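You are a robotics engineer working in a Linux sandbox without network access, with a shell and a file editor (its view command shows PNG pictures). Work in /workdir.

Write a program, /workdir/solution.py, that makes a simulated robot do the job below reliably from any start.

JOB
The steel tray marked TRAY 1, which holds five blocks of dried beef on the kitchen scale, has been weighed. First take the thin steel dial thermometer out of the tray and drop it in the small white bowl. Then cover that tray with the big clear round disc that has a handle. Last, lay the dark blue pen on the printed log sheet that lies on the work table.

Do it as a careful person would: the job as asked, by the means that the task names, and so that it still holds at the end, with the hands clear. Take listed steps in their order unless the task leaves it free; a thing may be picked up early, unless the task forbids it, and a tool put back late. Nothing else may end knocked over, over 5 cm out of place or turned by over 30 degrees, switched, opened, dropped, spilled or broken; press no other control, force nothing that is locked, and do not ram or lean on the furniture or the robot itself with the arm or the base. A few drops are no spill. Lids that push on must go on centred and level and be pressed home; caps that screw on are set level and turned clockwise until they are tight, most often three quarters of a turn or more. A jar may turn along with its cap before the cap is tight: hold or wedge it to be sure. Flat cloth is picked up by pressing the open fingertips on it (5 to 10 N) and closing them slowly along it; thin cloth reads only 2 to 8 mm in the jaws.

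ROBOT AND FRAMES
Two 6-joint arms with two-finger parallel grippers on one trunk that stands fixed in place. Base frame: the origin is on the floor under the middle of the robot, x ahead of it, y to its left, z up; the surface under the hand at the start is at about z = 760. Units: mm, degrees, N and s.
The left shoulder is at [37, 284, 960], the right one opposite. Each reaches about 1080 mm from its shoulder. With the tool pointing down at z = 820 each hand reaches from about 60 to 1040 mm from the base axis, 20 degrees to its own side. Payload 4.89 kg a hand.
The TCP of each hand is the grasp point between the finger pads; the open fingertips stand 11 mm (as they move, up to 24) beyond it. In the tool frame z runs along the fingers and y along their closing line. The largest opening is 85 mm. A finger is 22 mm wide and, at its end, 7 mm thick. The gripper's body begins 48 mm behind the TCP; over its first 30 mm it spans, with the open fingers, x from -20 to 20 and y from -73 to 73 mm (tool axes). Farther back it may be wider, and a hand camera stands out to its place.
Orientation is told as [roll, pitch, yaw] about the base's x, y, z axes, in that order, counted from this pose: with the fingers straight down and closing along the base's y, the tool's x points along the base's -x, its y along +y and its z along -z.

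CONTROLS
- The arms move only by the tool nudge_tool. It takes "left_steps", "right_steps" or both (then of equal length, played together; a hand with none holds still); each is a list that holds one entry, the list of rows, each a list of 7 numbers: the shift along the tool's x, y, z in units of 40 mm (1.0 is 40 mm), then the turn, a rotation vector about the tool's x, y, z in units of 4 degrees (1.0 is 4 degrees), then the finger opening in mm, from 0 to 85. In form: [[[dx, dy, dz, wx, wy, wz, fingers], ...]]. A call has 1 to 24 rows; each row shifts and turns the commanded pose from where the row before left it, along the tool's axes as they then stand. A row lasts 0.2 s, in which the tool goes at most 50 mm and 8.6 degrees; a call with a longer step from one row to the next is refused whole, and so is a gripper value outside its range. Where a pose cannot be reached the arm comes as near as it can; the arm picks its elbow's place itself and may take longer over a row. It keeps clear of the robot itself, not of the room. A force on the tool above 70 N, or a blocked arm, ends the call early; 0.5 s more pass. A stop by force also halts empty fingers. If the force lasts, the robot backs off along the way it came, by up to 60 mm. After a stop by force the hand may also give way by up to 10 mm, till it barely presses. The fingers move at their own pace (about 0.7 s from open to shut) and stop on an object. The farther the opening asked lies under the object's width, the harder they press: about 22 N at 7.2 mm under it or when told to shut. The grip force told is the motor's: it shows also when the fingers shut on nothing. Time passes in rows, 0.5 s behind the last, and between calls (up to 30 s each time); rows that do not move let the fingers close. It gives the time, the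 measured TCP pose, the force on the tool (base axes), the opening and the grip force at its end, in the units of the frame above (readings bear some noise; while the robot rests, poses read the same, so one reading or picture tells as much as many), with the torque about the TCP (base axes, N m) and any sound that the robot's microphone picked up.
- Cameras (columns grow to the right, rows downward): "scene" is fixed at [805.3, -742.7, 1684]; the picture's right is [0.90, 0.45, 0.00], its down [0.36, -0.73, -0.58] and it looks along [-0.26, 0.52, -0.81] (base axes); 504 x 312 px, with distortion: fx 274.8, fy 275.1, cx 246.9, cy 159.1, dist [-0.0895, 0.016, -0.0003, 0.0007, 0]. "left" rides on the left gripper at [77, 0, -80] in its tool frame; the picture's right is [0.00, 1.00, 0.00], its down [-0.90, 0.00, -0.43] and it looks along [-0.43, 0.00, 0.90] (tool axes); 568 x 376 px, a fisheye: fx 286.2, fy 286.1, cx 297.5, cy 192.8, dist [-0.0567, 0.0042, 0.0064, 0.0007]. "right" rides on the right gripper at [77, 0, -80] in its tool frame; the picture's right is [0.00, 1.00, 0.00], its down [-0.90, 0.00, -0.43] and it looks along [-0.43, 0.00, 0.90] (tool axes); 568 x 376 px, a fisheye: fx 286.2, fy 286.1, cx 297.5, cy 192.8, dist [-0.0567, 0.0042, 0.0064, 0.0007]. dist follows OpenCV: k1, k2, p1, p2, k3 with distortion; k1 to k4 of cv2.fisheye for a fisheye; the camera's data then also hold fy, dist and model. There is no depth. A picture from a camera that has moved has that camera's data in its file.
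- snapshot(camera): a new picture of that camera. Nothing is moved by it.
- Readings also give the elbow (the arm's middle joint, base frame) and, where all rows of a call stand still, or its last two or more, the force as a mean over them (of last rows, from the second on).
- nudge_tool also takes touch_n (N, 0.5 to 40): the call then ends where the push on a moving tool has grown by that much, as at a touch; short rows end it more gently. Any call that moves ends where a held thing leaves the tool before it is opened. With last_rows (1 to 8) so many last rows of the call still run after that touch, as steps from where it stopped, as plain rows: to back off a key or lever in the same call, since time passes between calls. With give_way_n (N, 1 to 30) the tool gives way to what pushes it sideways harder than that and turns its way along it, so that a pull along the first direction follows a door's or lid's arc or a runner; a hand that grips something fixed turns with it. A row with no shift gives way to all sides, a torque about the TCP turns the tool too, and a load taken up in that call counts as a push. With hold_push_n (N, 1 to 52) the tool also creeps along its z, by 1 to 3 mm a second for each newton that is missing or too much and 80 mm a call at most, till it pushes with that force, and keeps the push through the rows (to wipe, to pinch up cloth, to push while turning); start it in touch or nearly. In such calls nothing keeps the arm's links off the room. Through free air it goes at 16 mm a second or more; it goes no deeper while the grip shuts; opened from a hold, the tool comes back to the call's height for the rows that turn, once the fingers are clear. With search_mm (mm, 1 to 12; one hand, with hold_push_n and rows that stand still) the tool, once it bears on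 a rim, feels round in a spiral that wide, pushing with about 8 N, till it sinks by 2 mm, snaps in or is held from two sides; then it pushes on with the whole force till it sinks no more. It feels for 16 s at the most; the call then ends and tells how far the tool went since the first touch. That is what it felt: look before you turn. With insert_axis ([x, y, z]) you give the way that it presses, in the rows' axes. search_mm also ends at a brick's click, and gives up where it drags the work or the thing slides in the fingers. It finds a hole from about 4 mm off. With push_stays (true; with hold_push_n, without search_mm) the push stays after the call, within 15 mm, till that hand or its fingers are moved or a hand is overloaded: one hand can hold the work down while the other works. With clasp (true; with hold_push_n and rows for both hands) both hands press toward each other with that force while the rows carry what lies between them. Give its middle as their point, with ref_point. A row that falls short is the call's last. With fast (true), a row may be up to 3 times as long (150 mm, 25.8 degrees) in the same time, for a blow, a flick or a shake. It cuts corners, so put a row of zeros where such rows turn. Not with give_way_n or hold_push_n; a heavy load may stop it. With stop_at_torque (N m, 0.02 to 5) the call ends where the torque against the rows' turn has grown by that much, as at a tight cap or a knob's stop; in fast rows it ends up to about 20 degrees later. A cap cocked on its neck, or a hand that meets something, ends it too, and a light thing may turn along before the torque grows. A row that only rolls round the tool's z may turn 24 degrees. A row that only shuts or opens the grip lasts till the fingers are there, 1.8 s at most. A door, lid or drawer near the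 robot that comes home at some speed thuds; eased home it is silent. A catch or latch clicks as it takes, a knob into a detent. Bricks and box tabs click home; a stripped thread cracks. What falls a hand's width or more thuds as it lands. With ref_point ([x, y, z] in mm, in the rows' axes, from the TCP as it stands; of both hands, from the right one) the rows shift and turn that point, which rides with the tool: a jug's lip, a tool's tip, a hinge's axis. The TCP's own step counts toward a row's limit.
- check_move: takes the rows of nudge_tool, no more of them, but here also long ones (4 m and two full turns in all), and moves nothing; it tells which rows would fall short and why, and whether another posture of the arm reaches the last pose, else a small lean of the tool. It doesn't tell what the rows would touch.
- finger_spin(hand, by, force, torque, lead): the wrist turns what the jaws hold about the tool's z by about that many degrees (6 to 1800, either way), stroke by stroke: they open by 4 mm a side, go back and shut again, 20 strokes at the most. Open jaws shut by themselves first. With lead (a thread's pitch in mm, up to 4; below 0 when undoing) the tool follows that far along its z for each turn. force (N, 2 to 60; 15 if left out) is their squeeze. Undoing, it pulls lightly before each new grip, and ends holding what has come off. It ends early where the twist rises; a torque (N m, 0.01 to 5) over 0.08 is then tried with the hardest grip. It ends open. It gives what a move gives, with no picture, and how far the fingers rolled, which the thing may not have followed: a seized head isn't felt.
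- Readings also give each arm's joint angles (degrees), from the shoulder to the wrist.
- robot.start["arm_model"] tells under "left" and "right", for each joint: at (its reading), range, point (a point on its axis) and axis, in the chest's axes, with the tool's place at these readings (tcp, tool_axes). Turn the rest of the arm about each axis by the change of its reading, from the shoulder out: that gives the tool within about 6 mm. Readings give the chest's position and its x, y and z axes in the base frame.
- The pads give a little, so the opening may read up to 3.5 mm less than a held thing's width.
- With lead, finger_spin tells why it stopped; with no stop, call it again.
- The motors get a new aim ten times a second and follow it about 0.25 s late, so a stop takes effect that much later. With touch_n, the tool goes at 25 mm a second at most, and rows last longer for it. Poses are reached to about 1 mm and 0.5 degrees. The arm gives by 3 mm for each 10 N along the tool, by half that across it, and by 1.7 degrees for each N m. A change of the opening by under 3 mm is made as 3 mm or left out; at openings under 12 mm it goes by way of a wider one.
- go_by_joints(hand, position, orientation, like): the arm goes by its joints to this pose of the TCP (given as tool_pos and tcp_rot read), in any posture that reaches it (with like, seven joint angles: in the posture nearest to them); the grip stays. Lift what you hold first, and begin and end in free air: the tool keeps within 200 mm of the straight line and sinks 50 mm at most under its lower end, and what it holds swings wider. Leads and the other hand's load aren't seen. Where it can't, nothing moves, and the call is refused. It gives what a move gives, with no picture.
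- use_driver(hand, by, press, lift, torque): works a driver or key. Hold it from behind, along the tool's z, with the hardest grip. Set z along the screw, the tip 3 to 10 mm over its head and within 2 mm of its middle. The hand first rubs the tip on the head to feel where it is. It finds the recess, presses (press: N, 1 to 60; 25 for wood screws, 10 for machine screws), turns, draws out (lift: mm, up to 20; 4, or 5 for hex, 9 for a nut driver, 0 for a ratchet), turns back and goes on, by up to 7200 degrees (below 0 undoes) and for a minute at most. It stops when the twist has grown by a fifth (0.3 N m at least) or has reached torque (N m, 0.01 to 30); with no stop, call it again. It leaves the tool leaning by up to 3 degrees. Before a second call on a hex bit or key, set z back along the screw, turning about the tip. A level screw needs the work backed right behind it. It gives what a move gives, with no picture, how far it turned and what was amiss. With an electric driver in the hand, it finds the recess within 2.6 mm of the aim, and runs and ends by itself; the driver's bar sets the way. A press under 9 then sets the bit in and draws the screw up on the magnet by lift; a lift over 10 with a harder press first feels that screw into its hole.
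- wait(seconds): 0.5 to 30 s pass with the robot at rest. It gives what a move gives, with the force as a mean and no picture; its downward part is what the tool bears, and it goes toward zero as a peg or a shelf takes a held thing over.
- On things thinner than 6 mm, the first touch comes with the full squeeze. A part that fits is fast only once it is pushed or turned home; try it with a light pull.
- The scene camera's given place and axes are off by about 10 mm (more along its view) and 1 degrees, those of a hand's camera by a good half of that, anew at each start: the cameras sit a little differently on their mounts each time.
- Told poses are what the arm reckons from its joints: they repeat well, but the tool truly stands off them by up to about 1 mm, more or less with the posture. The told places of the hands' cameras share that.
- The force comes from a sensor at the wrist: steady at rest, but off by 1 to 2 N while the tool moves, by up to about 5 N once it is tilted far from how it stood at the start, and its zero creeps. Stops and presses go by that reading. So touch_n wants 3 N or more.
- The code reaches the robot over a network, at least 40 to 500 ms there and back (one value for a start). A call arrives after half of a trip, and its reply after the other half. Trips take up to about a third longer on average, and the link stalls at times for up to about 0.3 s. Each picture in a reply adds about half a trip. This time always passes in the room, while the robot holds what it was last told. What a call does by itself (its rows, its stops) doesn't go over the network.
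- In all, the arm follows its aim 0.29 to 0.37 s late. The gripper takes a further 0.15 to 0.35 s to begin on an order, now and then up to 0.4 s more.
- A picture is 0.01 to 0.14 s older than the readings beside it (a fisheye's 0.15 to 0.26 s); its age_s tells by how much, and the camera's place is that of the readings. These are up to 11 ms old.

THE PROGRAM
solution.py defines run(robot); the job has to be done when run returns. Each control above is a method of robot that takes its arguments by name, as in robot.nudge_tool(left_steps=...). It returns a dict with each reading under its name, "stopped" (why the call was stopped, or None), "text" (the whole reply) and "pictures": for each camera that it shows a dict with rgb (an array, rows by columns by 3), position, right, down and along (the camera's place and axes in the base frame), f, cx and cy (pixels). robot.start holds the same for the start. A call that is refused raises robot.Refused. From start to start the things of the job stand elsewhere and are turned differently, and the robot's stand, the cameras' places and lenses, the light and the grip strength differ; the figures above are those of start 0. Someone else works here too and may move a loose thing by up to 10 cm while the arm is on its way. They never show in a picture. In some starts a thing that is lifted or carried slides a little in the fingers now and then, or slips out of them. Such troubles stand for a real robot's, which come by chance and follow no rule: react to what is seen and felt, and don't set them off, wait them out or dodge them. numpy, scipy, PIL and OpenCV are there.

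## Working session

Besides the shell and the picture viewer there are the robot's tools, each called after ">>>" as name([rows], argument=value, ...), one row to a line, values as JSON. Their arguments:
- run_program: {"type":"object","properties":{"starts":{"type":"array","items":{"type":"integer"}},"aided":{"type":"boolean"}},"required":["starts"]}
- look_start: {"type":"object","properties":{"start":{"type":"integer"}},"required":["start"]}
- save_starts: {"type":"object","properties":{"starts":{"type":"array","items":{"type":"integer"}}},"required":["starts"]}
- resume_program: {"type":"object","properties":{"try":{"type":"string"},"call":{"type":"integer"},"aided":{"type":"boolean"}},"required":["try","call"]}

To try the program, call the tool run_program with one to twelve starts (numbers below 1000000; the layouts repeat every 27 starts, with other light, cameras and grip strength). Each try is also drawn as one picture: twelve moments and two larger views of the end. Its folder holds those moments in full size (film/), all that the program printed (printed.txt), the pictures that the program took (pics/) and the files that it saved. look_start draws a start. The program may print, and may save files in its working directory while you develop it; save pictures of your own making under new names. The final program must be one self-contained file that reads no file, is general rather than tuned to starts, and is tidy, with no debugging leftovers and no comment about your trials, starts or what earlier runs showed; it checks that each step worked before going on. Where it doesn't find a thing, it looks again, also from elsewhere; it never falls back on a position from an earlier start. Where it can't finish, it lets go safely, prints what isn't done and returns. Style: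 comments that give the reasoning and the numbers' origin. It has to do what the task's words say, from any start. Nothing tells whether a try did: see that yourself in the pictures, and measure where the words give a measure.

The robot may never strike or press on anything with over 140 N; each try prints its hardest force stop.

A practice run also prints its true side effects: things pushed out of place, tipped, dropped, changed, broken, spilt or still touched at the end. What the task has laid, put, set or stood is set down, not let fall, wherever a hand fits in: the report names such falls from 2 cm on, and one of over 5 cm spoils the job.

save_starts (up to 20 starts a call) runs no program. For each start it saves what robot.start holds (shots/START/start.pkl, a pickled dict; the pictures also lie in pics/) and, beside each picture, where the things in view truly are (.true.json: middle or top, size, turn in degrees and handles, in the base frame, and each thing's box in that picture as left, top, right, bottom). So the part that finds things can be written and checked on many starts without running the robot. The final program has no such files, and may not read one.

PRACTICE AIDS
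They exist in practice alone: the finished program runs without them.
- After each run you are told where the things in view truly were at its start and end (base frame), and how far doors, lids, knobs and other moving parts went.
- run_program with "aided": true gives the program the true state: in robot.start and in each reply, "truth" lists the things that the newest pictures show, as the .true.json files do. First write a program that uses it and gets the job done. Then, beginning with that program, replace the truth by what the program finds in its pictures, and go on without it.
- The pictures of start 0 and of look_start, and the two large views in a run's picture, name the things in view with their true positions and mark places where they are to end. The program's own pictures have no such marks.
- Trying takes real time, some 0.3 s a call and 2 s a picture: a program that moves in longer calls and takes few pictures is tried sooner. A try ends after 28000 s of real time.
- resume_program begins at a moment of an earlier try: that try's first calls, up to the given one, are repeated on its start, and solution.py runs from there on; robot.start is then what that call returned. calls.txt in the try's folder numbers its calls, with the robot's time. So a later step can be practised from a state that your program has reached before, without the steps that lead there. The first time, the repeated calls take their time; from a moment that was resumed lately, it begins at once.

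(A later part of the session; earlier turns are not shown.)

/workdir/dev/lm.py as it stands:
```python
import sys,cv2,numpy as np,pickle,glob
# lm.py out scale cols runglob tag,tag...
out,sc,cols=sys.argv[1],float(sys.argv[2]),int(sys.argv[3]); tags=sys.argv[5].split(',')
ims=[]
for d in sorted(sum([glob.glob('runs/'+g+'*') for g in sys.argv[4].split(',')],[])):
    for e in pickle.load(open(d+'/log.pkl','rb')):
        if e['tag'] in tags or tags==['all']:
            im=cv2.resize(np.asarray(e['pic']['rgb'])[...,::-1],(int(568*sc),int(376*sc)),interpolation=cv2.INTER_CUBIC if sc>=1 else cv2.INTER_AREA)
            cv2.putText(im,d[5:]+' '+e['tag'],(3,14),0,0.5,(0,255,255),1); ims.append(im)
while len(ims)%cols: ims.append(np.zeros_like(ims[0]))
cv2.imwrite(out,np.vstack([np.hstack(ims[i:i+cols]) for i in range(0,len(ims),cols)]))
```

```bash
CLIPS = [('white', 0.3, np.concatenate([np.insert(CLIP * 1.0, 2, DISC_T + 1 - BAR_Z, -1) @ turn(angle).T
                                        for angle in (45, 135, 225, 315)]))]
HANDLE = [('white', 0.15, rod(6 - BAR_HALF, BAR_HALF - 6, 12, (0, -8, 8)))]


def find_disc(views, middle, radius, possible):
    """First the seal, flat on the table or the tray, or else with one edge on the table and the
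    other propped up; then the turn at which clips and handle fit."""
    rough = [(cue, step, probes[::2]) for cue, step, probes in SEAL]
    poses = np.concatenate([lattice(middle, radius, z + BAR_Z, 3, 3) for z in (TABLE_Z, TRAY_Z)])
    pose, seen = fit(views, rough, SEAL, poses[possible(poses)], (1.5, 1.5, 0, 0, 0, 0))
    if seen < 0.45:
        poses = np.concatenate([lattice(middle, min(radius, 160), TABLE_Z + BAR_Z + DISC_R * np.sin(np.radians(tilt)),
                                        4, 4, range(0, 360, 24), tilt) for tilt in (5, 10, 15, 20, 26)])
        poses = np.array(leaders(poses, support(views[:1], rough, poses) * possible(poses), 40))
        tilted, better = fit(views, rough, SEAL, poses, (2, 2, 2, 0, 1.5, 1.5), count=8)
        if better > seen + 0.15:  # three more free numbers always fit a little better
            pose = tilted
    spun = np.array([pose_of(pose[:3], turn(*pose[3:]) @ turn(angle)) for angle in range(0, 180, 2)])
    return fit(views, CLIPS + HANDLE, 2 * SEAL + CLIPS + HANDLE, spun, (1, 1, 0, 1, 0, 0), count=4)


def find_held_disc(view, pose):
    """The disc in the fingers, where it can slide along the bar or down, and swing. Little of the
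    seal is in sight from so near, so `pose` stands unless another one fits clearly better."""
    outline = 2 * SEAL + CLIPS
    slides = grid(around(0, 20, 4), [0], around(-6, 8, 4), [0], around(0, 18, 3), around(0, 15, 3))
    slides[:, :3] = slides[:, :3] @ turn(pose[3]).T
    slid, seen = fit([view], outline, outline, pose + slides, (1, 1, 1, 0, 1, 1), count=3)
    pose, still = fit([view], outline, outline, pose + grid(*[(-2, 0, 2)] * 3), (0, 0, 0, 1, 0, 0), count=1)
    return (slid, seen) if seen > still + 0.25 else (pose, still)
E
cat > src/d_hand.py <<'E'


# ---------------------------------------------------------------- the hands

def hand_points(opening):
    """Points on the outside of gripper, camera and wrist, in the tool frame. Above the pads they
    include 5 mm to spare, since the links' shape is known only roughly."""
    tip, half = tip_reach(opening), opening / 2
    # Sections from the fingertips back: distance behind them, half sizes along x and y.
    back, x, y = np.array([(0, 11, half + 7), (10, 11, half + 12), (38, 16, half + 25), (51, 22, half + 37),
                           (62, 25, half + 43), (88, 25, 72), (105, 45, 72), (145, 50, 55), (310, 50, 55)]).T
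    behind = np.arange(0, 310, 5.0)
    sizes = np.column_stack([np.interp(behind, back, x), np.interp(behind, back, y), tip - behind])
    square = box_corners(np.linspace(-1, 1, 5), np.linspace(-1, 1, 5), [1])
    camera = box_corners(np.linspace(50, 105, 5), np.linspace(-30, 30, 5), np.linspace(-115, -60, 8))
    return np.concatenate([(sizes[:, None] * square[np.abs(square[:, :2]).max(1) == 1]).reshape(-1, 3), camera])


class Hand:
    """One arm with its gripper and camera."""

    def __init__(self, robot, side):
        self.robot, self.side, self.reading = robot, side, robot.start
        self.shoulder = np.add(robot.start['chest position'], robot.start['arm_model'][side]['point'][0])
        self.opening = 85.0    # what the fingers were last told
        self.taken_at = None   # tool pose at which the thing now held was gripped
        picture, (place, axes) = robot.start['pictures'][side], self.tool
        told = np.column_stack([picture['right'], picture['down'], picture['along']])
        self.mount = (picture['position'] - place) @ axes, Rotation.from_matrix(axes.T @ told).as_matrix()
        self.shots = [(picture, self.width)]  # gathered until the mount has been corrected

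    @property
    def tool(self):
        roll, pitch, yaw = self.reading[self.side + '_tcp_rot']
        return np.array(self.reading[self.side + '_tool_pos'], float), turn(yaw, pitch, roll) @ DOWN

    @property
    def width(self):
        return float(self.reading[self.side + '_grip_width'])

    def outward(self, place):
        """The heading in which the arm reaches out to that place."""
        return bearing(place[:3] - self.shoulder)

    def reaches(self, tool):
        """Whether the elbow stays bent by 24 degrees or more and the wrist well within its roll.

        From the arm's model: the wrist lies 242 mm behind the TCP and 134 mm inward of the plane of
        the two long links (817 mm together), which end another 100 mm from it.
        """
        wrist = backed(tool, 242)[0] - self.shoulder
        inward = np.degrees(np.arcsin(134 / max(np.hypot(*wrist[:2]), 200)))
        plane = bearing(wrist) + (inward if self.side == 'left' else -inward)
        normal = heading(plane + 90)
        link = np.cross(normal, tool[1][:, 2])
        joint = wrist - normal * (wrist @ normal) + 100 * link / np.linalg.norm(link)
        return np.linalg.norm(joint) < 799 and abs(wrap(yaw_and_lean(tool[1])[0] - plane)) < 155

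    def path(self, tool, step):
        """Tool poses from here to there, `step` mm and 7 degrees apart at most. The hand rolls by
        way of its outward heading, never the other way round through the wrist's stop."""
        ends = []
        for place, axes in (self.tool, tool):
            yaw, lean = yaw_and_lean(axes)
            ends.append(np.r_[place, lean, self.outward(place) + wrap(yaw - self.outward(place))])
        change = ends[1] - ends[0]
        count = max(np.linalg.norm(change[:3]) / step, (np.linalg.norm(change[3:6]) + abs(change[6])) / 7)
        return [(state[:3], tipping(state[3:6]) @ turn(state[6]) @ DOWN)
                for state in np.linspace(*ends, int(count) + 2)]

    def move(self, tool=None, opening=None, step=40.0, touch=None):
        """Goes straight to that tool pose, `step` mm in each 0.2 s; tells whether it got there.
        With `touch` it stops at that force; the stop comes 0.3 s late, so keep `step` small."""
        tool = tool or self.tool
        self.opening = self.opening if opening is None else float(opening)
        rows = [[*((there - here) @ axes / 40), *(Rotation.from_matrix(axes.T @ then).as_rotvec(degrees=True) / 4)]
                for (here, axes), (there, then) in itertools.pairwise(self.path(tool, step))]
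        # A still row at the end lets the arm settle before a picture, which is up to 0.26 s old.
        rows = [[*map(float, row), self.opening] for row in rows + [np.zeros(6)]]
        guard = {'touch_n': touch} if touch else {}
        for first in range(0, len(rows), 24):
            self.reading = self.robot.nudge_tool(**{self.side + '_steps': [rows[first:first + 24]]}, **guard)
            if self.reading['stopped']:
                return False
        return np.linalg.norm(self.tool[0] - tool[0]) < 5

    def carry(self, tool, step=25.0, touch=None):
        """Moves with a thing in the fingers. The thinnest one, the stem, reads about 3 mm."""
        arrived = self.move(tool, step=step, touch=touch)
        if self.width < 1.5:
            self.taken_at = None
            raise Slipped
        return arrived

    def release(self, opening):
        """Opens the fingers and draws them back off the thing."""
        self.taken_at = None
        self.move(opening=opening)
        self.move(backed(self.tool, 50), step=12)
        self.rise()

    def rise(self):
        """Straight up until the fingertips are above all that the job's things can reach."""
        height = self.tool[0][2]
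        if height < 900:
            self.move(shifted(self.tool, (905 - height) * UP), step=25)

    def look(self):
        picture = self.robot.snapshot(camera=self.side)['pictures'][self.side]
        if self.shots and self.width > 80:
            # Two backgrounds tell the fingers' edges from the room's. A good fit scores over 0.8.
            self.shots.append((picture, self.width))
            mount, score = true_mount(self.shots[-2:], self.mount)
            if score > 0.55:
                self.mount, self.shots = mount, []
        return View(picture, self.tool, self.mount, self.width)

    def look_at(self, target, yaw, distance, forward=0.0):
        """A view with the fingers pointing at the target, tipped `forward` towards their yaw, and
        outward as far as needed to reach it and, high up, to stay well in front of the dryer."""
        outward = self.outward(target)
        yaw = outward + wrap(yaw - outward, 180)
        for lean in range(0, 45, 4):
            axes = tipping(lean * heading(outward) + forward * heading(yaw)) @ turn(yaw) @ DOWN
            tool = backed((target[:3], axes), distance)
            if self.reaches(tool) and (tool[0][0] < 760 or tool[0][2] < 1000):
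                break
        if self.taken_at:
            self.carry(tool)
        else:
            self.move(tool, opening=85)
        return self.look()


def rod_grip(spot, flip, lean, floor, opening):
    """A grip across a rod that lies along x, at x = spot, with the fingers leaning by that level
    vector. It goes as deep as the corners of the fingertips stay above `floor`, but leaves the rod
    5 mm beyond the TCP at least. Also gives how far the pads then reach past the rod's axis."""
    axes = tipping(lean * (0, 1, 0)) @ tipping(lean * (1, 0, 0)) @ turn(flip) @ DOWN
    corners = np.concatenate([box_corners((-11, 11), (-w / 2 - 7, w / 2 + 7), [tip_reach(w)]) for w in (opening, 8)])
    short = max(5.0, (floor - (corners @ axes[2]).min()) / -axes[2, 2])
    bite = (tip_reach(8) - short) * np.cos(np.radians(lean[0])) + 11 * np.sin(np.radians(abs(lean[0])))
    return backed((np.array([spot, 0.0, 0.0]), axes), short), bite


# The grip makers give (cost, grip); the cheapest grip that has room and is in reach is used.
# `outward` is the arm's heading in the thing's own frame.

def thermometer_grips(pose, outward):
    """The stem lies too low over the beef for the fingers, so they pinch the upper half of the
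    dial by its faces, ending 4.5 mm above the stem. Only on the table is the stem a way out."""
    for flip, roll in itertools.product((-90, 90), range(-36, 37, 12)):
        axes = turn(0, 0, roll) @ turn(flip) @ DOWN
        yield abs(roll) + abs(wrap(flip - outward)) / 20, backed((np.zeros(3), axes), tip_reach(7) + 4.5)
    for spot, flip, lean in itertools.product((30, 55, 80), (0, 180), (0, -20, 20, -40, 40)):
        height = placed((spot, 0, 0), pose)[2] - TABLE_Z
        grip, bite = rod_grip(spot, flip, np.array([lean, 0.0, 0.0]), max(2 - height, -8), 20)
        if bite > 3:
            yield 40 + spot / 5 + abs(lean) + abs(wrap(flip - outward)) / 20, grip


def disc_grips(pose, outward):
    """Deep on the middle of the bar, 3 mm over the disc. The tray is at the end of the arm's
    reach, so the fingers lean outward by 12 degrees or more."""
    for flip, lean in itertools.product((0, 180), (12, 18, 24, 30, 36)):
        grip, _ = rod_grip(0, flip, lean * heading(outward), DISC_T + 3 - BAR_Z, 34)
        yield lean + abs(wrap(flip - outward)) / 5, grip


def pen_grips(pose, outward):
    """Upright on its middle, 1.5 mm over the table; where the disc overhangs it, leaning and
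    nearer to an end."""
    for spot, flip, along, across in itertools.product((0, -20, 20, -40, 40, -52, 60), (0, 180),
                                                       (0, -15, 15, -30, 30, -45, 45, -55, 55), (0, -6, 6)):
        grip, bite = rod_grip(spot, flip, np.array([along, across, 0.0]), 1.5 - PEN_R, 24)
        if bite > 1.5:
            yield abs(spot) / 2 + abs(along) + 6 * abs(across) + abs(wrap(flip - outward)) / 20, grip
E
cat > src/e_job.py <<'E'


# ---------------------------------------------------------------- the job

# A thing to pick up. Its agreement is about 0.9 (disc: 0.7) where it truly is; over `hint` a place
# is worth a close look, over `sure` it is believed. Close looks are taken from `distance`, with the
# hand turned by `across` to the thing and tipped by each of `leans`. `widths` bound a good grip.
Thing = namedtuple('Thing', 'name find hint sure distance across leans grips opening widths overviews')
THERMOMETER = Thing('thermometer', find_thermometer, 0.5, 0.68, 110, 90, (0, 25), thermometer_grips, 24, (2, 10),
                    [(850, -130, 0), (800, -280, 30), (720, -180, -20), (820, 60, 30)])
DISC = Thing('disc', find_disc, 0.35, 0.45, 150, 0, (0, 20), disc_grips, 34, (5, 11),
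             [(450, -220, -45), (560, -330, -20), (380, -120, -90), (660, -50, -30), (830, 80, 0)])
PEN = Thing('pen', find_pen, 0.7, 0.8, 130, 0, (0,), pen_grips, 24, (6, 15),
            [(600, 170, 0), (560, 20, -60), (680, 330, 0), (560, 330, 50), (650, -130, -30)])

# Overviews are given by the spot on the table that the hand points at from 340 mm, and its yaw.
# One shows about 400 by 1000 mm; the later ones of a list are for when the first shows nothing.
TRAY_OVERVIEWS = [(835, 80, 0), (835, 200, -20), (760, -20, -20), (700, 120, 0)]
BOWL_OVERVIEWS = [(790, -330, 0), (640, -320, 0), (890, -380, -30), (700, -150, 30)]
SHEET_OVERVIEWS = [(700, 320, 0), (620, 200, 0), (780, 400, 30)]

# Out of the other arm's way, and high above the things at the table's ends.
PARKED = {'left': (np.array([600.0, 300.0, 1050.0]), DOWN), 'right': (np.array([560.0, -600.0, 1100.0]), DOWN)}


class Job:
    def __init__(self, robot):
        self.left, self.right = Hand(robot, 'left'), Hand(robot, 'right')
        self.tray = self.bowl = self.sheet = self.cover = None  # poses; `cover` is the disc on the tray
        self.last_place = {}  # by name: where a thing was last seen or let go of

    # ------------------------------------------------------------ looking

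    def survey(self, hand, name, find, enough, overviews, radius=300):
        for x, y, yaw in overviews:
            spot = np.array([x, y, TABLE_Z])
            pose, seen = find([hand.look_at(spot, yaw, 340)], spot, radius)
            if seen > enough:
                return pose
        raise Unfinished(f'the {name} was not found')

    def survey_tray(self):
        # The tray agrees by about 0.7; stretches of other edges by 0.3 at most.
        self.tray = self.survey(self.left, 'tray', find_tray, 0.45, TRAY_OVERVIEWS, 200)

    def survey_bowl(self):
        first = [] if self.bowl is None else [(*self.bowl[:2], 0)]
        self.bowl = self.survey(self.right, 'bowl', find_bowl, 0.65, first + BOWL_OVERVIEWS)

    def possible(self, thing):
        """Where the thing can be, and the hand can safely go to look."""
        def test(poses):
            before_counter = own(poses[:, :3], self.tray)[:, 1] < TRAY_HALF[1] + 10
            from_rim = outside(poses[:, :3], self.tray, TRAY_HALF)
            if thing is PEN:
                return before_counter & (from_rim > -20)
            if thing is DISC:
                return before_counter & ((poses[:, 2] > TABLE_Z + BAR_Z) | (from_rim > 0))
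            # The rim is a thin steel line too; beyond the bowl stand tall jars.
            on_rim = [np.abs(outside(poses[:, :3] + x * heading(poses[:, 3]), self.tray, TRAY_HALF) + 3) < 10
                      for x in (35, 95)]
            return before_counter & ~(on_rim[0] & on_rim[1]) & (poses[:, 1] > min(self.bowl[1], -350) - 30)
        return test

    def look_closely(self, hand, thing, pose):
        """The thing's pose as seen from straight over it, or None. The search reaches 130 mm, a
        little more than someone may have moved it, and the hand follows until it is over it."""
        for _ in range(4):
            views = [hand.look_at(pose, pose[3] + thing.across, thing.distance, lean) for lean in thing.leans[::-1]]
            found, seen = thing.find(views[::-1], pose, 130, self.possible(thing))
            if seen < thing.hint:
                break
            if apart(found, pose) < 25 and abs(wrap(found[3] - pose[3], 180)) < 20:
                return found if seen > thing.sure else None
            pose = found
        return None

    def locate(self, hand, thing):
        last = self.last_place.get(thing.name)
        for x, y, yaw in ([] if last is None else [(*last[:2], hand.outward(last))]) + 2 * thing.overviews:
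            spot = np.array([x, y, TABLE_Z])
            radius = 170 if thing is THERMOMETER else 320  # the stem shows only near the middle
            pose, seen = thing.find([hand.look_at(spot, yaw, 340)], spot, radius, self.possible(thing))
            pose = self.look_closely(hand, thing, pose) if seen > thing.hint else None
            if pose is not None:
                return pose
        raise Unfinished(f'the {thing.name} was not found')

    # ------------------------------------------------------------ gripping

    def room(self, tools, opening):
        """The least distance between the hand at these poses and the things that stand about."""
        shape = hand_points(opening)
        points = np.concatenate([place + shape @ axes.T for place, axes in tools])
        scale = np.r_[placed((0, -SCALE_SHIFT, 0), self.tray), self.tray[3:]]
        solids = [(self.tray, TRAY_HALF, 10, TRAY_FOOT_Z, TRAY_Z), (scale, SCALE_HALF, 55, TABLE_Z, TRAY_FOOT_Z),
                  (self.bowl, (BOWL_R, BOWL_R), BOWL_R, TABLE_Z, BOWL_Z)]
        if self.cover is not None:
            solids.append((self.cover, (DISC_R, DISC_R), DISC_R, TRAY_Z, TRAY_Z + DISC_T + 1))
        gaps = [points[:, 2] - TABLE_Z + 3]  # the fingertips are meant to come near the table
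        for pose, half, corner, foot, top in solids:
            over = np.maximum(points[:, 2] - top, foot - points[:, 2])
            gaps.append(np.hypot(np.maximum(outside(points, pose, half, corner), 0), np.maximum(over, 0)))
        return float(np.min(gaps))

    def way_in(self, tool):
        """Poses on the way to a grip: straight down, then 60 mm along the fingers."""
        return ([backed(tool, back) for back in range(0, 60, 15)]
                + [shifted(backed(tool, 60), up * UP) for up in range(0, 100, 25)])

    def choose_grip(self, hand, thing, pose):
        grips = sorted(thing.grips(pose, hand.outward(pose) - pose[3]), key=lambda option: option[0])
        for _, grip in grips:
            way = self.way_in(tool_for(pose, grip))
            if all(map(hand.reaches, way)) and self.room(way, thing.opening) > 3:
                return grip
        raise Unfinished(f'the {thing.name} lies where the hand cannot grip it')

    def pick(self, hand, thing):
        """Shuts the fingers on the thing and gives the grip. It may be moved while the hand comes
        down; then the fingers touch something early or shut on nothing, and it is sought again."""
        pose = None
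        for _ in range(6):
            pose = self.locate(hand, thing) if pose is None else pose
            self.last_place[thing.name] = pose[:3]
            tool = tool_for(pose, self.choose_grip(hand, thing, pose))
            above = backed(tool, 60)
            hand.move(shifted(above, max(880 - above[0][2], 0) * UP), thing.opening)
            # 4 N is above the sensor's noise in motion, and less than tips the tray (7 N at its end).
            if (hand.move(above, step=20) and hand.move(backed(tool, 22), step=5, touch=4)
                    and hand.move(tool, step=2.5, touch=4)):
                hand.move(opening=0)
                grip = grip_on(pose, hand.tool)
                if thing.widths[0] < hand.width < thing.widths[1] and (thing is not DISC or self.on_middle(hand, pose)):
                    hand.taken_at = hand.tool
                    return grip
            print(f'The {thing.name} was not gripped well; looking again.')
            hand.release(thing.opening)
            pose = self.look_closely(hand, thing, pose)
        raise Unfinished(f'the {thing.name} could not be gripped')

    @staticmethod
    def on_middle(hand, disc):
        """Whether the disc is still where it was gripped for: held off its middle it would tip."""
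        found, seen = find_held_disc(hand.look(), disc)
        return seen > 0.15 and apart(found, disc) < 12

    def draw_out(self, hand, points):
        """If these points of the held thing lie under the tray or the disc, pulls it out level."""
        under = outside(points, self.tray, TRAY_HALF) < 8
        if self.cover is not None:
            under |= np.hypot(*(points - self.cover[:3]).T[:2]) < DISC_R + 8
        if (under & (points[:, 2] < TRAY_FOOT_Z)).any():
            x, y, _ = own(hand.tool[0], self.tray)
            away = heading(self.tray[3] + bearing((x - np.clip(x, -160, 160), y)))
            hand.carry(shifted(hand.tool, 5 * UP))
            hand.carry(shifted(hand.tool, 110 * away), step=12)

    # ------------------------------------------------------------ the thermometer

    def over_bowl(self, grip):
        """The tool pose for letting go. The thermometer (122 mm) just fits across the bowl: with the
        dial 58 mm off the middle at the rim's height and the stem sloping down by 15 degrees, both
        ends are 2 to 5 mm from the wall, and the fingers stay above the rim. The hand keeps to the
        robot's side, away from jars and counter; for a far bowl it swings round and leans outward."""
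        outward = self.right.outward(self.bowl)
        upright = -bearing((-grip[1][2, 2], grip[1][1, 2]))  # undoes the grip's roll about the stem
        for swing, roll in ((0, 0), (-25, 12), (-45, 20), (-55, 30), (25, -12), (45, -20), (70, -30)):
            dial = self.bowl[:3] - 58 * heading(outward + swing) - 2 * UP
            tool = tool_for(np.r_[dial, outward + swing, 15, upright + roll], grip)
            if self.right.reaches(tool) and self.right.reaches(shifted(tool, 48 * UP)):
                return tool
        raise Unfinished('the bowl is out of reach')

    def bowl_shift(self):
        """Looks at the bowl past the held thermometer; gives how far it is from where it was taken to be."""
        before = self.bowl
        found, seen = find_bowl([self.right.look()], before, 130)
        if seen > 0.6:
            self.bowl = found
            return apart(found, before)
        self.right.carry(shifted(self.right.tool, 60 * UP))
        self.survey_bowl()
        return np.inf

    def move_thermometer(self):
        hand = self.right
        grip = self.pick(hand, THERMOMETER)
        pose = held_pose(hand.tool, grip)
        self.draw_out(hand, placed([(x, 0, 0) for x in range(0, 121, 20)], pose))
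        # The lower edge of the dial, and the stem, pass 12 mm or more over the bowl's rim.
        lowest = placed([(0, 0, -DIAL_R), (STEM_END, 0, 0)], held_pose(hand.tool, grip))[:, 2].min()
        hand.carry(shifted(hand.tool, (BOWL_Z + 12 - lowest) * UP), step=10)
        for _ in range(5):
            hand.carry(shifted(self.over_bowl(grip), 48 * UP))
            if self.bowl_shift() > 12:
                continue
            tool = self.over_bowl(grip)
            hand.carry(shifted(tool, 25 * UP), step=8)
            hand.carry(tool, step=3, touch=3)
            if self.bowl_shift() < 6:
                hand.release(14)
                return
            hand.carry(shifted(hand.tool, max(tool[0][2] + 48 - hand.tool[0][2], 0) * UP), step=10)
        raise Unfinished('the bowl does not stay in one place')

    def thermometer_in_bowl(self):
        """Looks into the bowl from two sides. The dial darkens a patch by 0.3 to 0.9; shading in
        the empty bowl by 0.12 at most."""
        for yaw in (0, 70):
            view = self.right.look_at(self.bowl + (0, 0, 0, 0, 0, 0), self.right.outward(self.bowl) + yaw, 130)
            found, seen = find_bowl([view], self.bowl, 130)
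            if seen < 0.6:
                self.survey_bowl()
                continue
            self.bowl = found
            if dark_patch(view, found) > 0.2:
                return True
        return False

    # ------------------------------------------------------------ the disc

    def over_tray(self, grip, yaw, short, height):
        """The tool pose that holds the disc level, so far short of the tray's middle and above its
        rim, turned as little from that yaw as the arm's reach allows."""
        middle = placed((0, -short, BAR_Z + height), self.tray)
        for extra in sorted(range(-90, 91, 10), key=abs):
            tool = tool_for(np.r_[middle, yaw + extra, 0, 0], grip)
            if self.left.reaches(tool):
                return tool
        raise Unfinished('the tray is out of reach')

    def move_disc(self):
        hand = self.left
        self.cover = None
        grip = self.pick(hand, DISC)
        disc = held_pose(hand.tool, grip)
        # Turning the disc with the arm keeps the fingers leaning outward.
        yaw = disc[3] + hand.outward(self.tray) - hand.outward(disc)
        # 30 mm over the rim leaves room for a slide in the fingers. The thermometer may stick out
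        # of the bowl up to 40 mm above that rim, so where the way passes it the disc goes higher.
        way = np.linspace(disc[:3], self.tray[:3], 20)
        height = 55 if min(apart(place, self.bowl) for place in way) < DISC_R + 100 else 30
        hand.carry(shifted(hand.tool, 15 * UP), step=5)
        level = np.r_[disc[:2], max(TRAY_Z + height + BAR_Z, disc[2] + 25), disc[3], 0, 0]
        hand.carry(shifted(hand.tool, (level[2] - hand.tool[0][2] + placed(grip[0], level)[2] - level[2]) * UP), step=15)
        hand.carry(tool_for(level, grip))
        # The counter juts out to the disc's far edge from 41 mm above the rim up, so the disc stops
        # 30 mm short, goes the rest lower down, and ends 3 mm short.
        for short, above, step in ((30, height, 25), (3, 14, 8)):
            held = held_pose(hand.tool, grip)
            found, seen = find_held_disc(hand.look(), held)
            if seen > 0.3:
                grip = grip_on(found, hand.tool)
                hand.carry(tool_for(np.r_[held[:4], 0, 0], grip))
            hand.carry(self.over_tray(grip, yaw, short, above), step)
        # The disc weighs 5.5 N, so at 4 N less it rests on the rim. It should within 14 mm.
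        if hand.carry(self.over_tray(grip, yaw, 3, -12), step=1.5, touch=4):
            raise Unfinished('the disc met no tray where it was seen')
        hand.release(DISC.opening)

    def disc_on_tray(self):
        """Whether the disc lies flat on the rim, within 15 mm of the tray's middle."""
        for yaw in (0, -35):
            view = self.left.look_at(self.tray, yaw, 260)
            tray, seen = find_tray([view], self.tray, 130)
            self.tray = tray if seen > 0.45 else self.tray
            disc, seen = find_disc([view], self.tray, 130, self.possible(DISC))
            if seen > DISC.sure:
                self.last_place[DISC.name] = disc[:3]
                if apart(disc, self.tray) < 15 and abs(disc[2] - BAR_Z - TRAY_Z) < 5:
                    self.cover = disc
                    return True
        return False

    # ------------------------------------------------------------ the pen

    def on_sheet(self, grip):
        """The tool pose that lays the pen along the sheet, as near its middle as the hand has room
        beside the tray."""
        now = held_pose(self.left.tool, grip)[3]
        yaws = sorted(self.sheet[3] + np.array([0, 180]), key=lambda yaw: abs(wrap(yaw - now)))
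        for across, along, yaw in itertools.product(range(0, 91, 10), (0, -20, 20), yaws):
            tool = tool_for(np.r_[placed((along, -across, PEN_R), self.sheet), yaw, 0, 0], grip)
            way = self.way_in(tool) + [shifted(tool, 20 * UP)]
            if all(map(self.left.reaches, way)) and self.room(way, PEN.opening) > 10:
                return tool
        raise Unfinished('the hand has no room over the sheet')

    def move_pen(self):
        hand = self.left
        if self.sheet is None:
            self.survey_sheet()
        grip = self.pick(hand, PEN)
        self.draw_out(hand, placed([(x, 0, 0) for x in (-PEN_HALF, 0, PEN_HALF)], held_pose(hand.tool, grip)))
        tool = self.on_sheet(grip)
        # The pen travels 18 mm over the table, round the scale and the disc: 270 mm in front of
        # the tray's middle line both it and the hand pass them whichever way they are turned.
        hand.carry((np.r_[hand.tool[0][:2], tool[0][2] + 18], hand.tool[1]), step=8)
        above = shifted(tool, 18 * UP)
        if apart(hand.tool[0], tool[0]) > 120:
            for stop in (hand.tool, above):
                too_near = max(own(stop[0], self.tray)[1] + 270, 0)
                hand.carry(shifted(stop, -too_near * heading(self.tray[3] + 90)))
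        hand.carry(above)
        # It ends 1 mm above where it was taken up, so that it does not press on the loose sheet.
        hand.carry(shifted(tool, UP), step=2, touch=3)
        hand.release(PEN.opening)

    def survey_sheet(self):
        # The sheet agrees by about 0.7, with the tray over it; other white things by 0.45 at most.
        first = [] if self.sheet is None else [(self.sheet[0] - 60, self.sheet[1], 0)]
        self.sheet = self.survey(self.left, 'log sheet', find_sheet, 0.55, first + SHEET_OVERVIEWS)

    def pen_on_sheet(self):
        """Whether both ends of the pen lie 10 mm or more inside the sheet's edges."""
        self.survey_sheet()
        pen, seen = find_pen([self.left.look()], self.sheet, 200, self.possible(PEN))
        ends = placed([(-PEN_HALF, 0, 0), (PEN_HALF, 0, 0)], pen)
        return seen > PEN.sure and outside(ends, self.sheet, SHEET_HALF).max() < -10

    # ------------------------------------------------------------ all of it

    def until(self, done, move, hand, thing):
        """Makes a move until a look shows that it has worked, then parks the hand."""
        for _ in range(5):
            try:
                move()
                self.last_place[thing.name] = hand.tool[0]
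            except Slipped:
                print(f'The {thing.name} slipped out of the fingers.')
                self.last_place[thing.name] = hand.tool[0]
                hand.rise()
            if done():
                hand.move(PARKED[hand.side])
                return
            print(f'The {thing.name} is not in its place; trying again.')
        raise Unfinished(f'the {thing.name} does not stay in its place')

    def drop_thermometer_in_bowl(self):
        self.survey_tray()
        self.left.move(PARKED['left'])
        self.survey_bowl()
        self.until(self.thermometer_in_bowl, self.move_thermometer, self.right, THERMOMETER)

    def cover_tray(self):
        self.until(self.disc_on_tray, self.move_disc, self.left, DISC)

    def lay_pen_on_sheet(self):
        self.until(self.pen_on_sheet, self.move_pen, self.left, PEN)

    def give_up(self):
        """Sets down what a hand still holds where it was taken up, and lifts both hands clear."""
        for hand in (self.left, self.right):
            if hand.taken_at:
                height = max(hand.tool[0][2] - hand.taken_at[0][2], 15)
                hand.move(shifted(hand.taken_at, height * UP), step=25)
                hand.move(hand.taken_at, step=2.5, touch=4)
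                hand.release(hand.width + 20)
            hand.rise()


def run(robot):
    job = Job(robot)
    steps = [('thermometer into the bowl', job.drop_thermometer_in_bowl),
             ('disc onto the tray', job.cover_tray),
             ('pen onto the log sheet', job.lay_pen_on_sheet)]
    try:
        while steps:
            steps[0][1]()
            print(f'Done: {steps.pop(0)[0]}.')
    except (Unfinished, robot.Refused) as reason:
        print(f'Stopped, because {reason}. Not done: {", ".join(name for name, _ in steps)}.')
        job.give_up()
E
cat > dev/wrap.py <<'E'


# ================= development wrapper (not part of the final program)
import pickle as _pickle, time as _time, traceback as _tb
_run = run
_LOG = []; _TXT = []; _TRUTH = {}
_NAMES = {'find_tray': 'steel tray', 'find_bowl': 'small bowl', 'find_sheet': 'batch log sheet', 'find_pen': 'ballpoint pen',
          'find_thermometer': 'dial thermometer', 'find_disc': 'clear baffle disc', 'find_held_disc': 'clear baffle disc'}
def _say(*a): _TXT.append(' '.join(str(x) for x in a))
def _wrapf(name):
    f = globals()[name]
    def g(*a, **k):
        t = _time.time(); p, s = f(*a, **k); T = _TRUTH.get(_NAMES[name]); x = ''
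        if T:
            c = placed({'find_thermometer': (58, 0, 0), 'find_disc': (0, 0, -13), 'find_held_disc': (0, 0, -13), 'find_tray': (0, 0, -11), 'find_bowl': (0, 0, -34)}.get(name, (0, 0, 0)), p)
            x = 'err %s true yaw %s tilt %s' % ((c - T['centre']).round(0), T.get('yaw'), T.get('tilt'))
        _LOG[-1].setdefault('found', []).append((name, p, s)); _LOG[-1]['tag'] = _LOG[-1]['tag'] or name[5:]
        _say('  #%d' % (len(_LOG) - 1), name, p.round(0), 'seen %.2f' % s, x, '%.1fs' % (_time.time() - t)); return p, s
    globals()[name] = g
for _n in _NAMES: _wrapf(_n)
THERMOMETER = THERMOMETER._replace(find=find_thermometer); DISC = DISC._replace(find=find_disc); PEN = PEN._replace(find=find_pen)
_dp = dark_patch
def dark_patch(*a):
    r = _dp(*a); _say('  dark_patch %.2f' % r); return r
_tm = true_mount
def true_mount(*a):
    r = _tm(*a); _say('  mount %.2f' % r[1], (r[0][0] - a[1][0]).round(1)); return r
_print = print
def print(*a): _say('>>', *a); _print(*a)
_move = Hand.move
def _m(self, tool=None, opening=None, step=40.0, touch=None):
    r = _move(self, tool, opening, step, touch); R = self.reading; y, l = yaw_and_lean(self.tool[1])
    _say('%5.1f' % R['time'], self.side[0], self.tool[0].round(0), 'yaw %.0f lean %.0f' % (y, np.linalg.norm(l)), 'w', R[self.side + '_grip_width'], 'F', np.round(R[self.side + '_contact_force'], 0),
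         'el %.0f' % R[self.side + '_joint angles'][3], '' if r else 'NOT THERE %s %s' % ((tool or self.tool)[0].round(0), (R['stopped'] or '')[:90]))
    return r
Hand.move = _m
class _Proxy:
    def __init__(s, r):
        s.r = r; s.start = r.start; s.Refused = r.Refused; s.st = r.start; s.n = 0; s.note(r.start)
        for c in ('left', 'right'): s.keep(c, r.start, 'start')
    def note(s, r):
        for t in r.get('truth') or []:
            o = _TRUTH.get(t['name'])
            if o and t['name'] in ('steel tray', 'small bowl', 'batch log sheet', 'kitchen scale') and np.linalg.norm(np.subtract(o['centre'], t['centre'])) > 1.5: _say('  MOVED', t['name'], o['centre'], t['centre'])
            _TRUTH[t['name']] = t
    def keep(s, c, r, tag):
        _LOG.append(dict(tag=tag, cam=c, pic=r['pictures'][c], truth=dict(_TRUTH), st={k: v for k, v in s.st.items() if k not in ('pictures', 'truth', 'arm_model')}))
    def nudge_tool(s, **k):
        s.n += 1; k = _HOOK(s, k) or k
        r = s.r.nudge_tool(**k); s.st = r; s.note(r); return r
    def snapshot(s, camera):
        r = s.r.snapshot(camera=camera); s.note(r); s.keep(camera, r, ''); return r
def _HOOK(s, k): return None
def run(robot):
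    np.set_printoptions(suppress=True, linewidth=200)
    try: _run(_Proxy(robot))
    except Exception: _say(_tb.format_exc()); _print(_tb.format_exc()[-600:])
    finally:
        _pickle.dump(_LOG, open('log.pkl', 'wb')); open('trace.txt', 'w').write('\n'.join(_TXT) + '\n')
E
cat > dev/build.sh <<'E'
#!/bin/bash
cd /workdir; cat src/*.py > solution.py
for f in "$@"; do cat dev/$f.py >> solution.py; done
python -c "import solution" && wc -l solution.py
E
chmod +x dev/build.sh; dev/build.sh wrap
python - <<'E'
exec(open('dev/lib.py').read())
class R: pass
r=R(); r.start=pickle.load(open('shots/0/start.pkl','rb'))
H={h:Hand(r,h) for h in('left','right')}
import inspect
# elbow check against logs
def el(self,tool):
    wrist = backed(tool, 242)[0] - self.shoulder
    inward = np.degrees(np.arcsin(134 / max(np.hypot(*wrist[:2]), 200)))
    plane = bearing(wrist) + (inward if self.side == 'left' else -inward)
    normal = heading(plane + 90); link = np.cross(normal, tool[1][:, 2])
    d=np.linalg.norm(wrist - normal * (wrist @ normal) + 100 * link / np.linalg.norm(link))
    return np.degrees(np.arccos((d*d-425**2-392**2)/2/425/392)), wrap(yaw_and_lean(tool[1])[0]-plane)
for e in load('runs/005_start8')[::2]:
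    h=e['cam']; t=tool_of(e['st'],h); y,l=yaw_and_lean(t[1]); assert np.allclose(tipping(l)@turn(y)@DOWN,t[1],atol=1e-6)
    print(e['tag'],np.round(el(H[h],t),0),np.array(e['st'][h+'_joint angles'])[[3,6]],end='; ')
E
```

```text
1057 solution.py
start [106.   7.] [105.8   6.9]; bowlview [66. -1.] [66.1  0.5]; ba1 [ 61. -59.] [ 61.4 -58.6]; ba3 [89. 14.] [89.3 11.9]; ba1 [54. 58.] [ 54.5 -57.5]; th1 [49. -8.] [49.4  8.4]; th5 [48. -7.] [47.9  6.9]; bowl2 [ 65. -80.] [65.6 80. ]; discview [52.  2.] [52.4  1.5]; disc2 [109. -41.] [109.  -40.4]; disc2 [ 99. -38.] [ 98.7 -38.2]; disc5 [ 89. -19.] [ 89.2 -19.6]; disc7 [75. 14.] [75.5 13.4]; pen1 [114.  25.] [114.2  25.3]; pen4 [118.  26.] [118.6  25.9]; pen6 [ 85. -10.] [84.7 -9.6]; 
```

>>> run_program(starts=[4], aided=true)

```text
start 4: the program ran to its end; ended at 134 s after 70 calls; force stops 0; side effects: none; picture: runs/006_start4/film.png
truly, at the start (base frame, mm): dial thermometer middle [845.0, -128.0, 819.0], turned 4.0 degrees; small bowl middle [838.0, -396.0, 794.0], turned 176.0 degrees; clear baffle disc middle [413.0, -267.0, 778.0], turned 25.0 degrees; steel tray middle [847.0, 83.0, 806.0], turned -96.0 degrees; ballpoint pen middle [663.0, 23.0, 765.0], turned 90.0 degrees; batch log sheet middle [758.0, 341.0, 760.0], its own corners [[644.0, 475.0, 760.0], [657.0, 197.0, 760.0], [873.0, 207.0, 760.0], [860.0, 485.0, 760.0]], 100% lying open; mixing bowl middle [630.0, -610.0, 810.0], turned -90.0 degrees; scale on key middle [738.0, 143.0, 785.0], slid to -0.0 (shut 0.0, open 2.0); tare key middle [729.0, 56.0, 785.0], slid to -0.0 (shut 0.0, open 2.0); door latch middle [935.0, 93.0, 1213.0], turned to 0.0 degrees (shut 0.0, open 90.0); jar lid middle [805.0, -540.0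, 768.0], turned -90.0 degrees; dark beef block middle [854.0, 173.0, 807.0], turned -96.0 degrees; kitchen scale middle [800.0, 91.0, 778.0], turned -96.0 degrees; beef and onion block middle [819.0, -124.0, 807.0], turned -96.0 degrees; beef and onion block middle [844.0, 71.0, 807.0], turned -96.0 degrees; marker pen middle [749.0, -637.0, 768.0], turned 178.0 degrees
truly, at the end (base frame, mm): dial thermometer middle [867.0, -395.0, 808.0], turned -105.0 degrees; small bowl middle [838.0, -396.0, 794.0], turned 176.0 degrees; clear baffle disc middle [841.0, 84.0, 835.0], turned 64.0 degrees; steel tray middle [847.0, 83.0, 806.0], turned -96.0 degrees; ballpoint pen middle [664.0, 24.0, 765.0], turned 91.0 degrees; batch log sheet middle [758.0, 341.0, 760.0], its own corners [[644.0, 475.0, 760.0], [657.0, 197.0, 760.0], [873.0, 207.0, 760.0], [860.0, 485.0, 760.0]], 100% lying open; tare key middle [729.0, 56.0, 785.0], slid to -0.0 (shut 0.0, open 2.0); beef and onion block middle [832.0, -31.0, 807.0], turned -96.0 degrees; beef and onion block middle [819.0, -124.0, 807.0], turned -96.0 degrees; scale on key middle [738.0, 143.0, 785.0], slid to -0.0 (shut 0.0, open 2.0); kitchen scale middle [800.0, 91.0, 778.0], turned -96.0 degrees; beef and onion block middle [844.0, 71.0, 807.0], turned -96.0 degrees; baking paper liner middle [847.0, 84.0, 799.0], its own corners [[783.0, 340.0, 799.0], [731.0, -154.0, 799.0], [911.0, -173.0, 799.0], [963.0, 321.0, 799.0]], 100% lying open; dark beef block middle [854.0, 173.0, 807.0], turned -96.0 degrees; mixing bowl middle [630.0, -610.0, 810.0], turned -90.0 degrees; scoop middle [615.0, -775.0, 781.0], turned 0.0 degrees
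truly, parts that move: scale on key slides from 0 (shut) to 2 (open) mm: -0 at the start, -0 to -0 on the way, -0 at the end; tare key slides from 0 (shut) to 2 (open) mm: -0 at the start, -0 to -0 on the way, -0 at the end; door latch turns from 0 (shut) to 90 (open) degrees: 0 at the start, 0 to 0 on the way, 0 at the end; dryer door turns from 0 (shut) to 115 (open) degrees: 0 at the start, 0 to 0 on the way, 0 at the end; flashlight tail button slides from 0 (shut) to 2 (open) mm: -0 at the start, -0 to -0 on the way, -0 at the end
Done: thermometer into the bowl.
Done: disc onto the tray.
Stopped, because the hand has no room over the sheet. Not done: pen onto the log sheet.
```

```bash
cd /workdir; cat runs/006_start4/trace.txt | cut -c1-170; python dev/lm.py view/a.png 0.55 5 006 all
```

```text
  2.1 l [ 749.  118. 1086.] yaw 0 lean 16 w 85.2 F [ 1. -0. -0.] el 71 
  mount 0.87 [  1.2  -6.4 -15.3]
  #2 find_tray [841.  83. 817. -96.   0.   0.] seen 0.74 err [-6. -0.  0.] true yaw -96.0 tilt 0 0.9s
  5.9 l [ 600.  300. 1051.] yaw -0 lean 0 w 85.2 F [ 1. -0.  0.] el 96 
  7.9 r [ 743. -335. 1097.] yaw -0 lean 8 w 85.2 F [ 0. -1.  0.] el 74 
  mount 0.91 [ 3.9  0.8 -4. ]
  #3 find_bowl [ 836. -398.  828.    0.    0.    0.] seen 0.98 err [-2. -2.  0.] true yaw 176.0 tilt 0 0.1s
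 10.6 r [ 740. -170. 1079.] yaw -0 lean 20 w 85.2 F [ 1. -1. -0.] el 82 
  #4 find_thermometer [ 845. -188.  819.   94.    0.    0.] seen 0.83 err [-4. -2.  0.] true yaw 4.0 tilt 90 5.1s
 17.8 r [ 800. -191.  919.] yaw 4 lean 25 w 85.2 F [ 2. -2. -0.] el 88 
 19.8 r [ 845. -188.  929.] yaw 4 lean 0 w 85.2 F [-1. -1. -0.] el 50 
  #6 find_thermometer [ 846. -187.  819.   94.    0.    0.] seen 0.82 err [-3. -1.  0.] true yaw 4.0 tilt 90 3.6s
 25.4 r [ 845. -187.  908.] yaw 4 lean 0 w 24.0 F [-0. -1. -0.] el 52 
 26.6 r [ 846. -187.  908.] yaw 4 lean 0 w 24.0 F [-0. -0.  0.] el 52 
 29.1 r [ 846. -187.  871.] yaw 4 lean 0 w 24.0 F [-0. -0. -0.] el 55 
 32.1 r [ 846. -187.  848.] yaw 4 lean 0 w 24.0 F [-0. -1.  0.] el 56 
 33.9 r [ 846. -187.  848.] yaw 4 lean 0 w 7.2 F [ 0. -0.  1.] el 56 
 35.6 r [ 846. -187.  883.] yaw 4 lean 0 w 7.2 F [ 0. -1.  0.] el 54 
 39.8 r [ 785. -400.  901.] yaw -88 lean 15 w 7.2 F [-1. -0. -0.] el 59 
  #7 find_bowl [ 837. -394.  828.    0.    0.    0.] seen 0.89 err [-1.  2.  0.] true yaw 176.0 tilt 0 0.0s
 41.6 r [ 787. -396.  878.] yaw -88 lean 15 w 7.2 F [-1. -0.  0.] el 60 
 44.4 r [ 787. -397.  855.] yaw -88 lean 15 w 7.2 F [-1.  0.  0.] el 62 
  #8 find_bowl [ 836. -396.  828.    0.    0.    0.] seen 0.75 err [-2.  0.  0.] true yaw 176.0 tilt 0 0.0s
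 46.1 r [ 787. -397.  855.] yaw -88 lean 15 w 14.4 F [-1. -0.  0.] el 62 
 48.1 r [ 800. -396.  902.] yaw -88 lean 15 w 14.4 F [-1. -0. -0.] el 55 
 52.3 r [ 836. -396.  958.] yaw 2 lean 0 w 85.2 F [ 0.  0. -0.] el 61 
  #9 find_bowl [ 837. -398.  828.    0.    0.    0.] seen 0.93 err [-1. -2.  0.] true yaw 176.0 tilt 0 0.0s
  dark_patch 0.39
 55.4 r [ 561. -600. 1100.] yaw 0 lean 0 w 85.2 F [-0. -0. -0.] el 92 
>> Done: thermometer into the bowl.
 59.2 l [ 451. -219. 1102.] yaw -45 lean 0 w 85.2 F [ 0.  0. -0.] el 49 
  #10 find_disc [ 410. -264.  790.   25.    0.    0.] seen 0.74 err [-3.  3. -0.] true yaw 25.0 tilt 0 0.6s
 63.6 l [ 364. -286.  931.] yaw 25 lean 20 w 85.2 F [ 0. -1. -0.] el 64 
 65.3 l [ 410. -264.  941.] yaw 25 lean 0 w 85.2 F [-0. -0.  0.] el 64 
  #12 find_disc [ 409. -268.  790.   25.    0.    0.] seen 0.97 err [-4. -1. -0.] true yaw 25.0 tilt 0 0.3s
 67.2 l [ 403. -256.  880.] yaw 25 lean 12 w 34.1 F [ 1. -1.  0.] el 83 
 68.5 l [ 403. -256.  855.] yaw 25 lean 12 w 34.1 F [1. 0. 0.] el 84 
 71.1 l [ 406. -263.  818.] yaw 25 lean 12 w 34.1 F [ 1. -0.  0.] el 84 
 73.9 l [ 408. -267.  798.] yaw 25 lean 12 w 34.1 F [ 1. -0.  0.] el 83 
 75.7 l [ 408. -268.  798.] yaw 25 lean 12 w 7.7 F [0. 0. 0.] el 83 
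  #13 find_held_disc [ 411. -266.  790.   26.    0.    0.] seen 0.62 err [-2.  1. -0.] true yaw 25.0 tilt 0 0.5s
 78.1 l [ 408. -268.  813.] yaw 25 lean 12 w 7.7 F [ 0. -0. -6.] el 83 
 80.1 l [ 408. -267.  885.] yaw 25 lean 12 w 7.7 F [ 1.  0. -6.] el 80 
 81.3 l [ 408. -267.  885.] yaw 25 lean 12 w 7.7 F [ 1. -0. -6.] el 80 
  #14 find_held_disc [ 411. -266.  877.   26.    0.    0.] seen 0.62 err [-2.  1.  0.] true yaw 25.0 tilt 0 0.5s
 83.1 l [ 406. -270.  884.] yaw 24 lean 12 w 7.7 F [ 1. -0. -6.] el 80 
 88.5 l [810.  83. 883.] yaw 64 lean 12 w 7.7 F [ 1. -0. -6.] el 68 
  #15 find_held_disc [812.  85. 876.  65.   0.  -0.] seen 0.56 err [-2. -1. -0.] true yaw 64.0 tilt 0 0.6s
 90.4 l [810.  82. 883.] yaw 64 lean 12 w 7.7 F [ 0. -0. -6.] el 68 
 92.2 l [836.  80. 869.] yaw 64 lean 12 w 7.7 F [ 1. -0. -6.] el 63 
 95.4 l [837.  80. 855.] yaw 64 lean 12 w 7.7 F [ 1.  0. -5.] el 63 NOT THERE [837.  80. 843.] stopped in row 13 (left hand): the force on the tool changed by as much as 
 97.0 l [837.  80. 855.] yaw 64 lean 12 w 34.3 F [ 1.  0. -0.] el 63 
 98.9 l [827.  84. 904.] yaw 64 lean 12 w 34.3 F [ 1.  0. -1.] el 63 
102.1 l [ 759.  118. 1062.] yaw 1 lean 20 w 85.2 F [ 1. -0. -1.] el 76 
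  #16 find_tray [840.  83. 817. -96.   0.   0.] seen 0.70 err [-7.  0.  0.] true yaw -96.0 tilt 0 0.4s
  #16 find_disc [837.  84. 848.  63.   0.   0.] seen 0.71 err [-4.  0. -0.] true yaw 64.0 tilt 0 0.1s
105.2 l [ 601.  300. 1050.] yaw -0 lean 0 w 85.2 F [ 1. -0. -0.] el 96 
>> Done: disc onto the tray.
106.7 l [ 700.  320. 1100.] yaw -0 lean 0 w 85.2 F [-0. -0.  0.] el 73 
  #17 find_sheet [754. 342. 760. -88.   0.   0.] seen 0.80 err [-4.  0.  0.] true yaw None tilt None 0.3s
109.2 l [ 600.  170. 1100.] yaw -0 lean 0 w 85.2 F [ 0. -0. -0.] el 83 
  #18 find_pen [656.  26. 765.  89.   0.   0.] seen 0.95 err [-7.  3.  0.] true yaw 90.0 tilt 0 1.0s
114.1 l [656.  26. 895.] yaw -91 lean 0 w 85.2 F [ 0. -0.  0.] el 80 
  #19 find_pen [665.  24. 765.  90.   0.   0.] seen 0.95 err [2. 1. 0.] true yaw 90.0 tilt 0 0.2s
117.2 l [658. -40. 880.] yaw -88 lean 30 w 24.5 F [-0. -0. -0.] el 54 
118.5 l [658. -40. 841.] yaw -88 lean 30 w 24.5 F [ 0. -0. -0.] el 56 
121.1 l [660. -21. 809.] yaw -88 lean 30 w 24.5 F [-0. -1. -0.] el 61 
123.8 l [663. -11. 789.] yaw -88 lean 31 w 24.5 F [ 0. -1. -1.] el 63 
125.4 l [663. -11. 789.] yaw -88 lean 31 w 10.3 F [-0. -1. -0.] el 63 
>> Stopped, because the hand has no room over the sheet. Not done: pen onto the log sheet.
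126.8 l [663. -11. 804.] yaw -88 lean 31 w 10.3 F [-0. -1. -2.] el 63 
129.0 l [662. -10. 789.] yaw -88 lean 31 w 10.3 F [ 0. -1. -0.] el 63 
130.8 l [662. -10. 789.] yaw -88 lean 31 w 30.5 F [ 0. -1. -0.] el 63 
132.7 l [658. -35. 832.] yaw -88 lean 31 w 30.5 F [ 0. -1. -1.] el 58 
134.3 l [658. -35. 906.] yaw -88 lean 31 w 30.5 F [ 0. -1. -1.] el 53 
```

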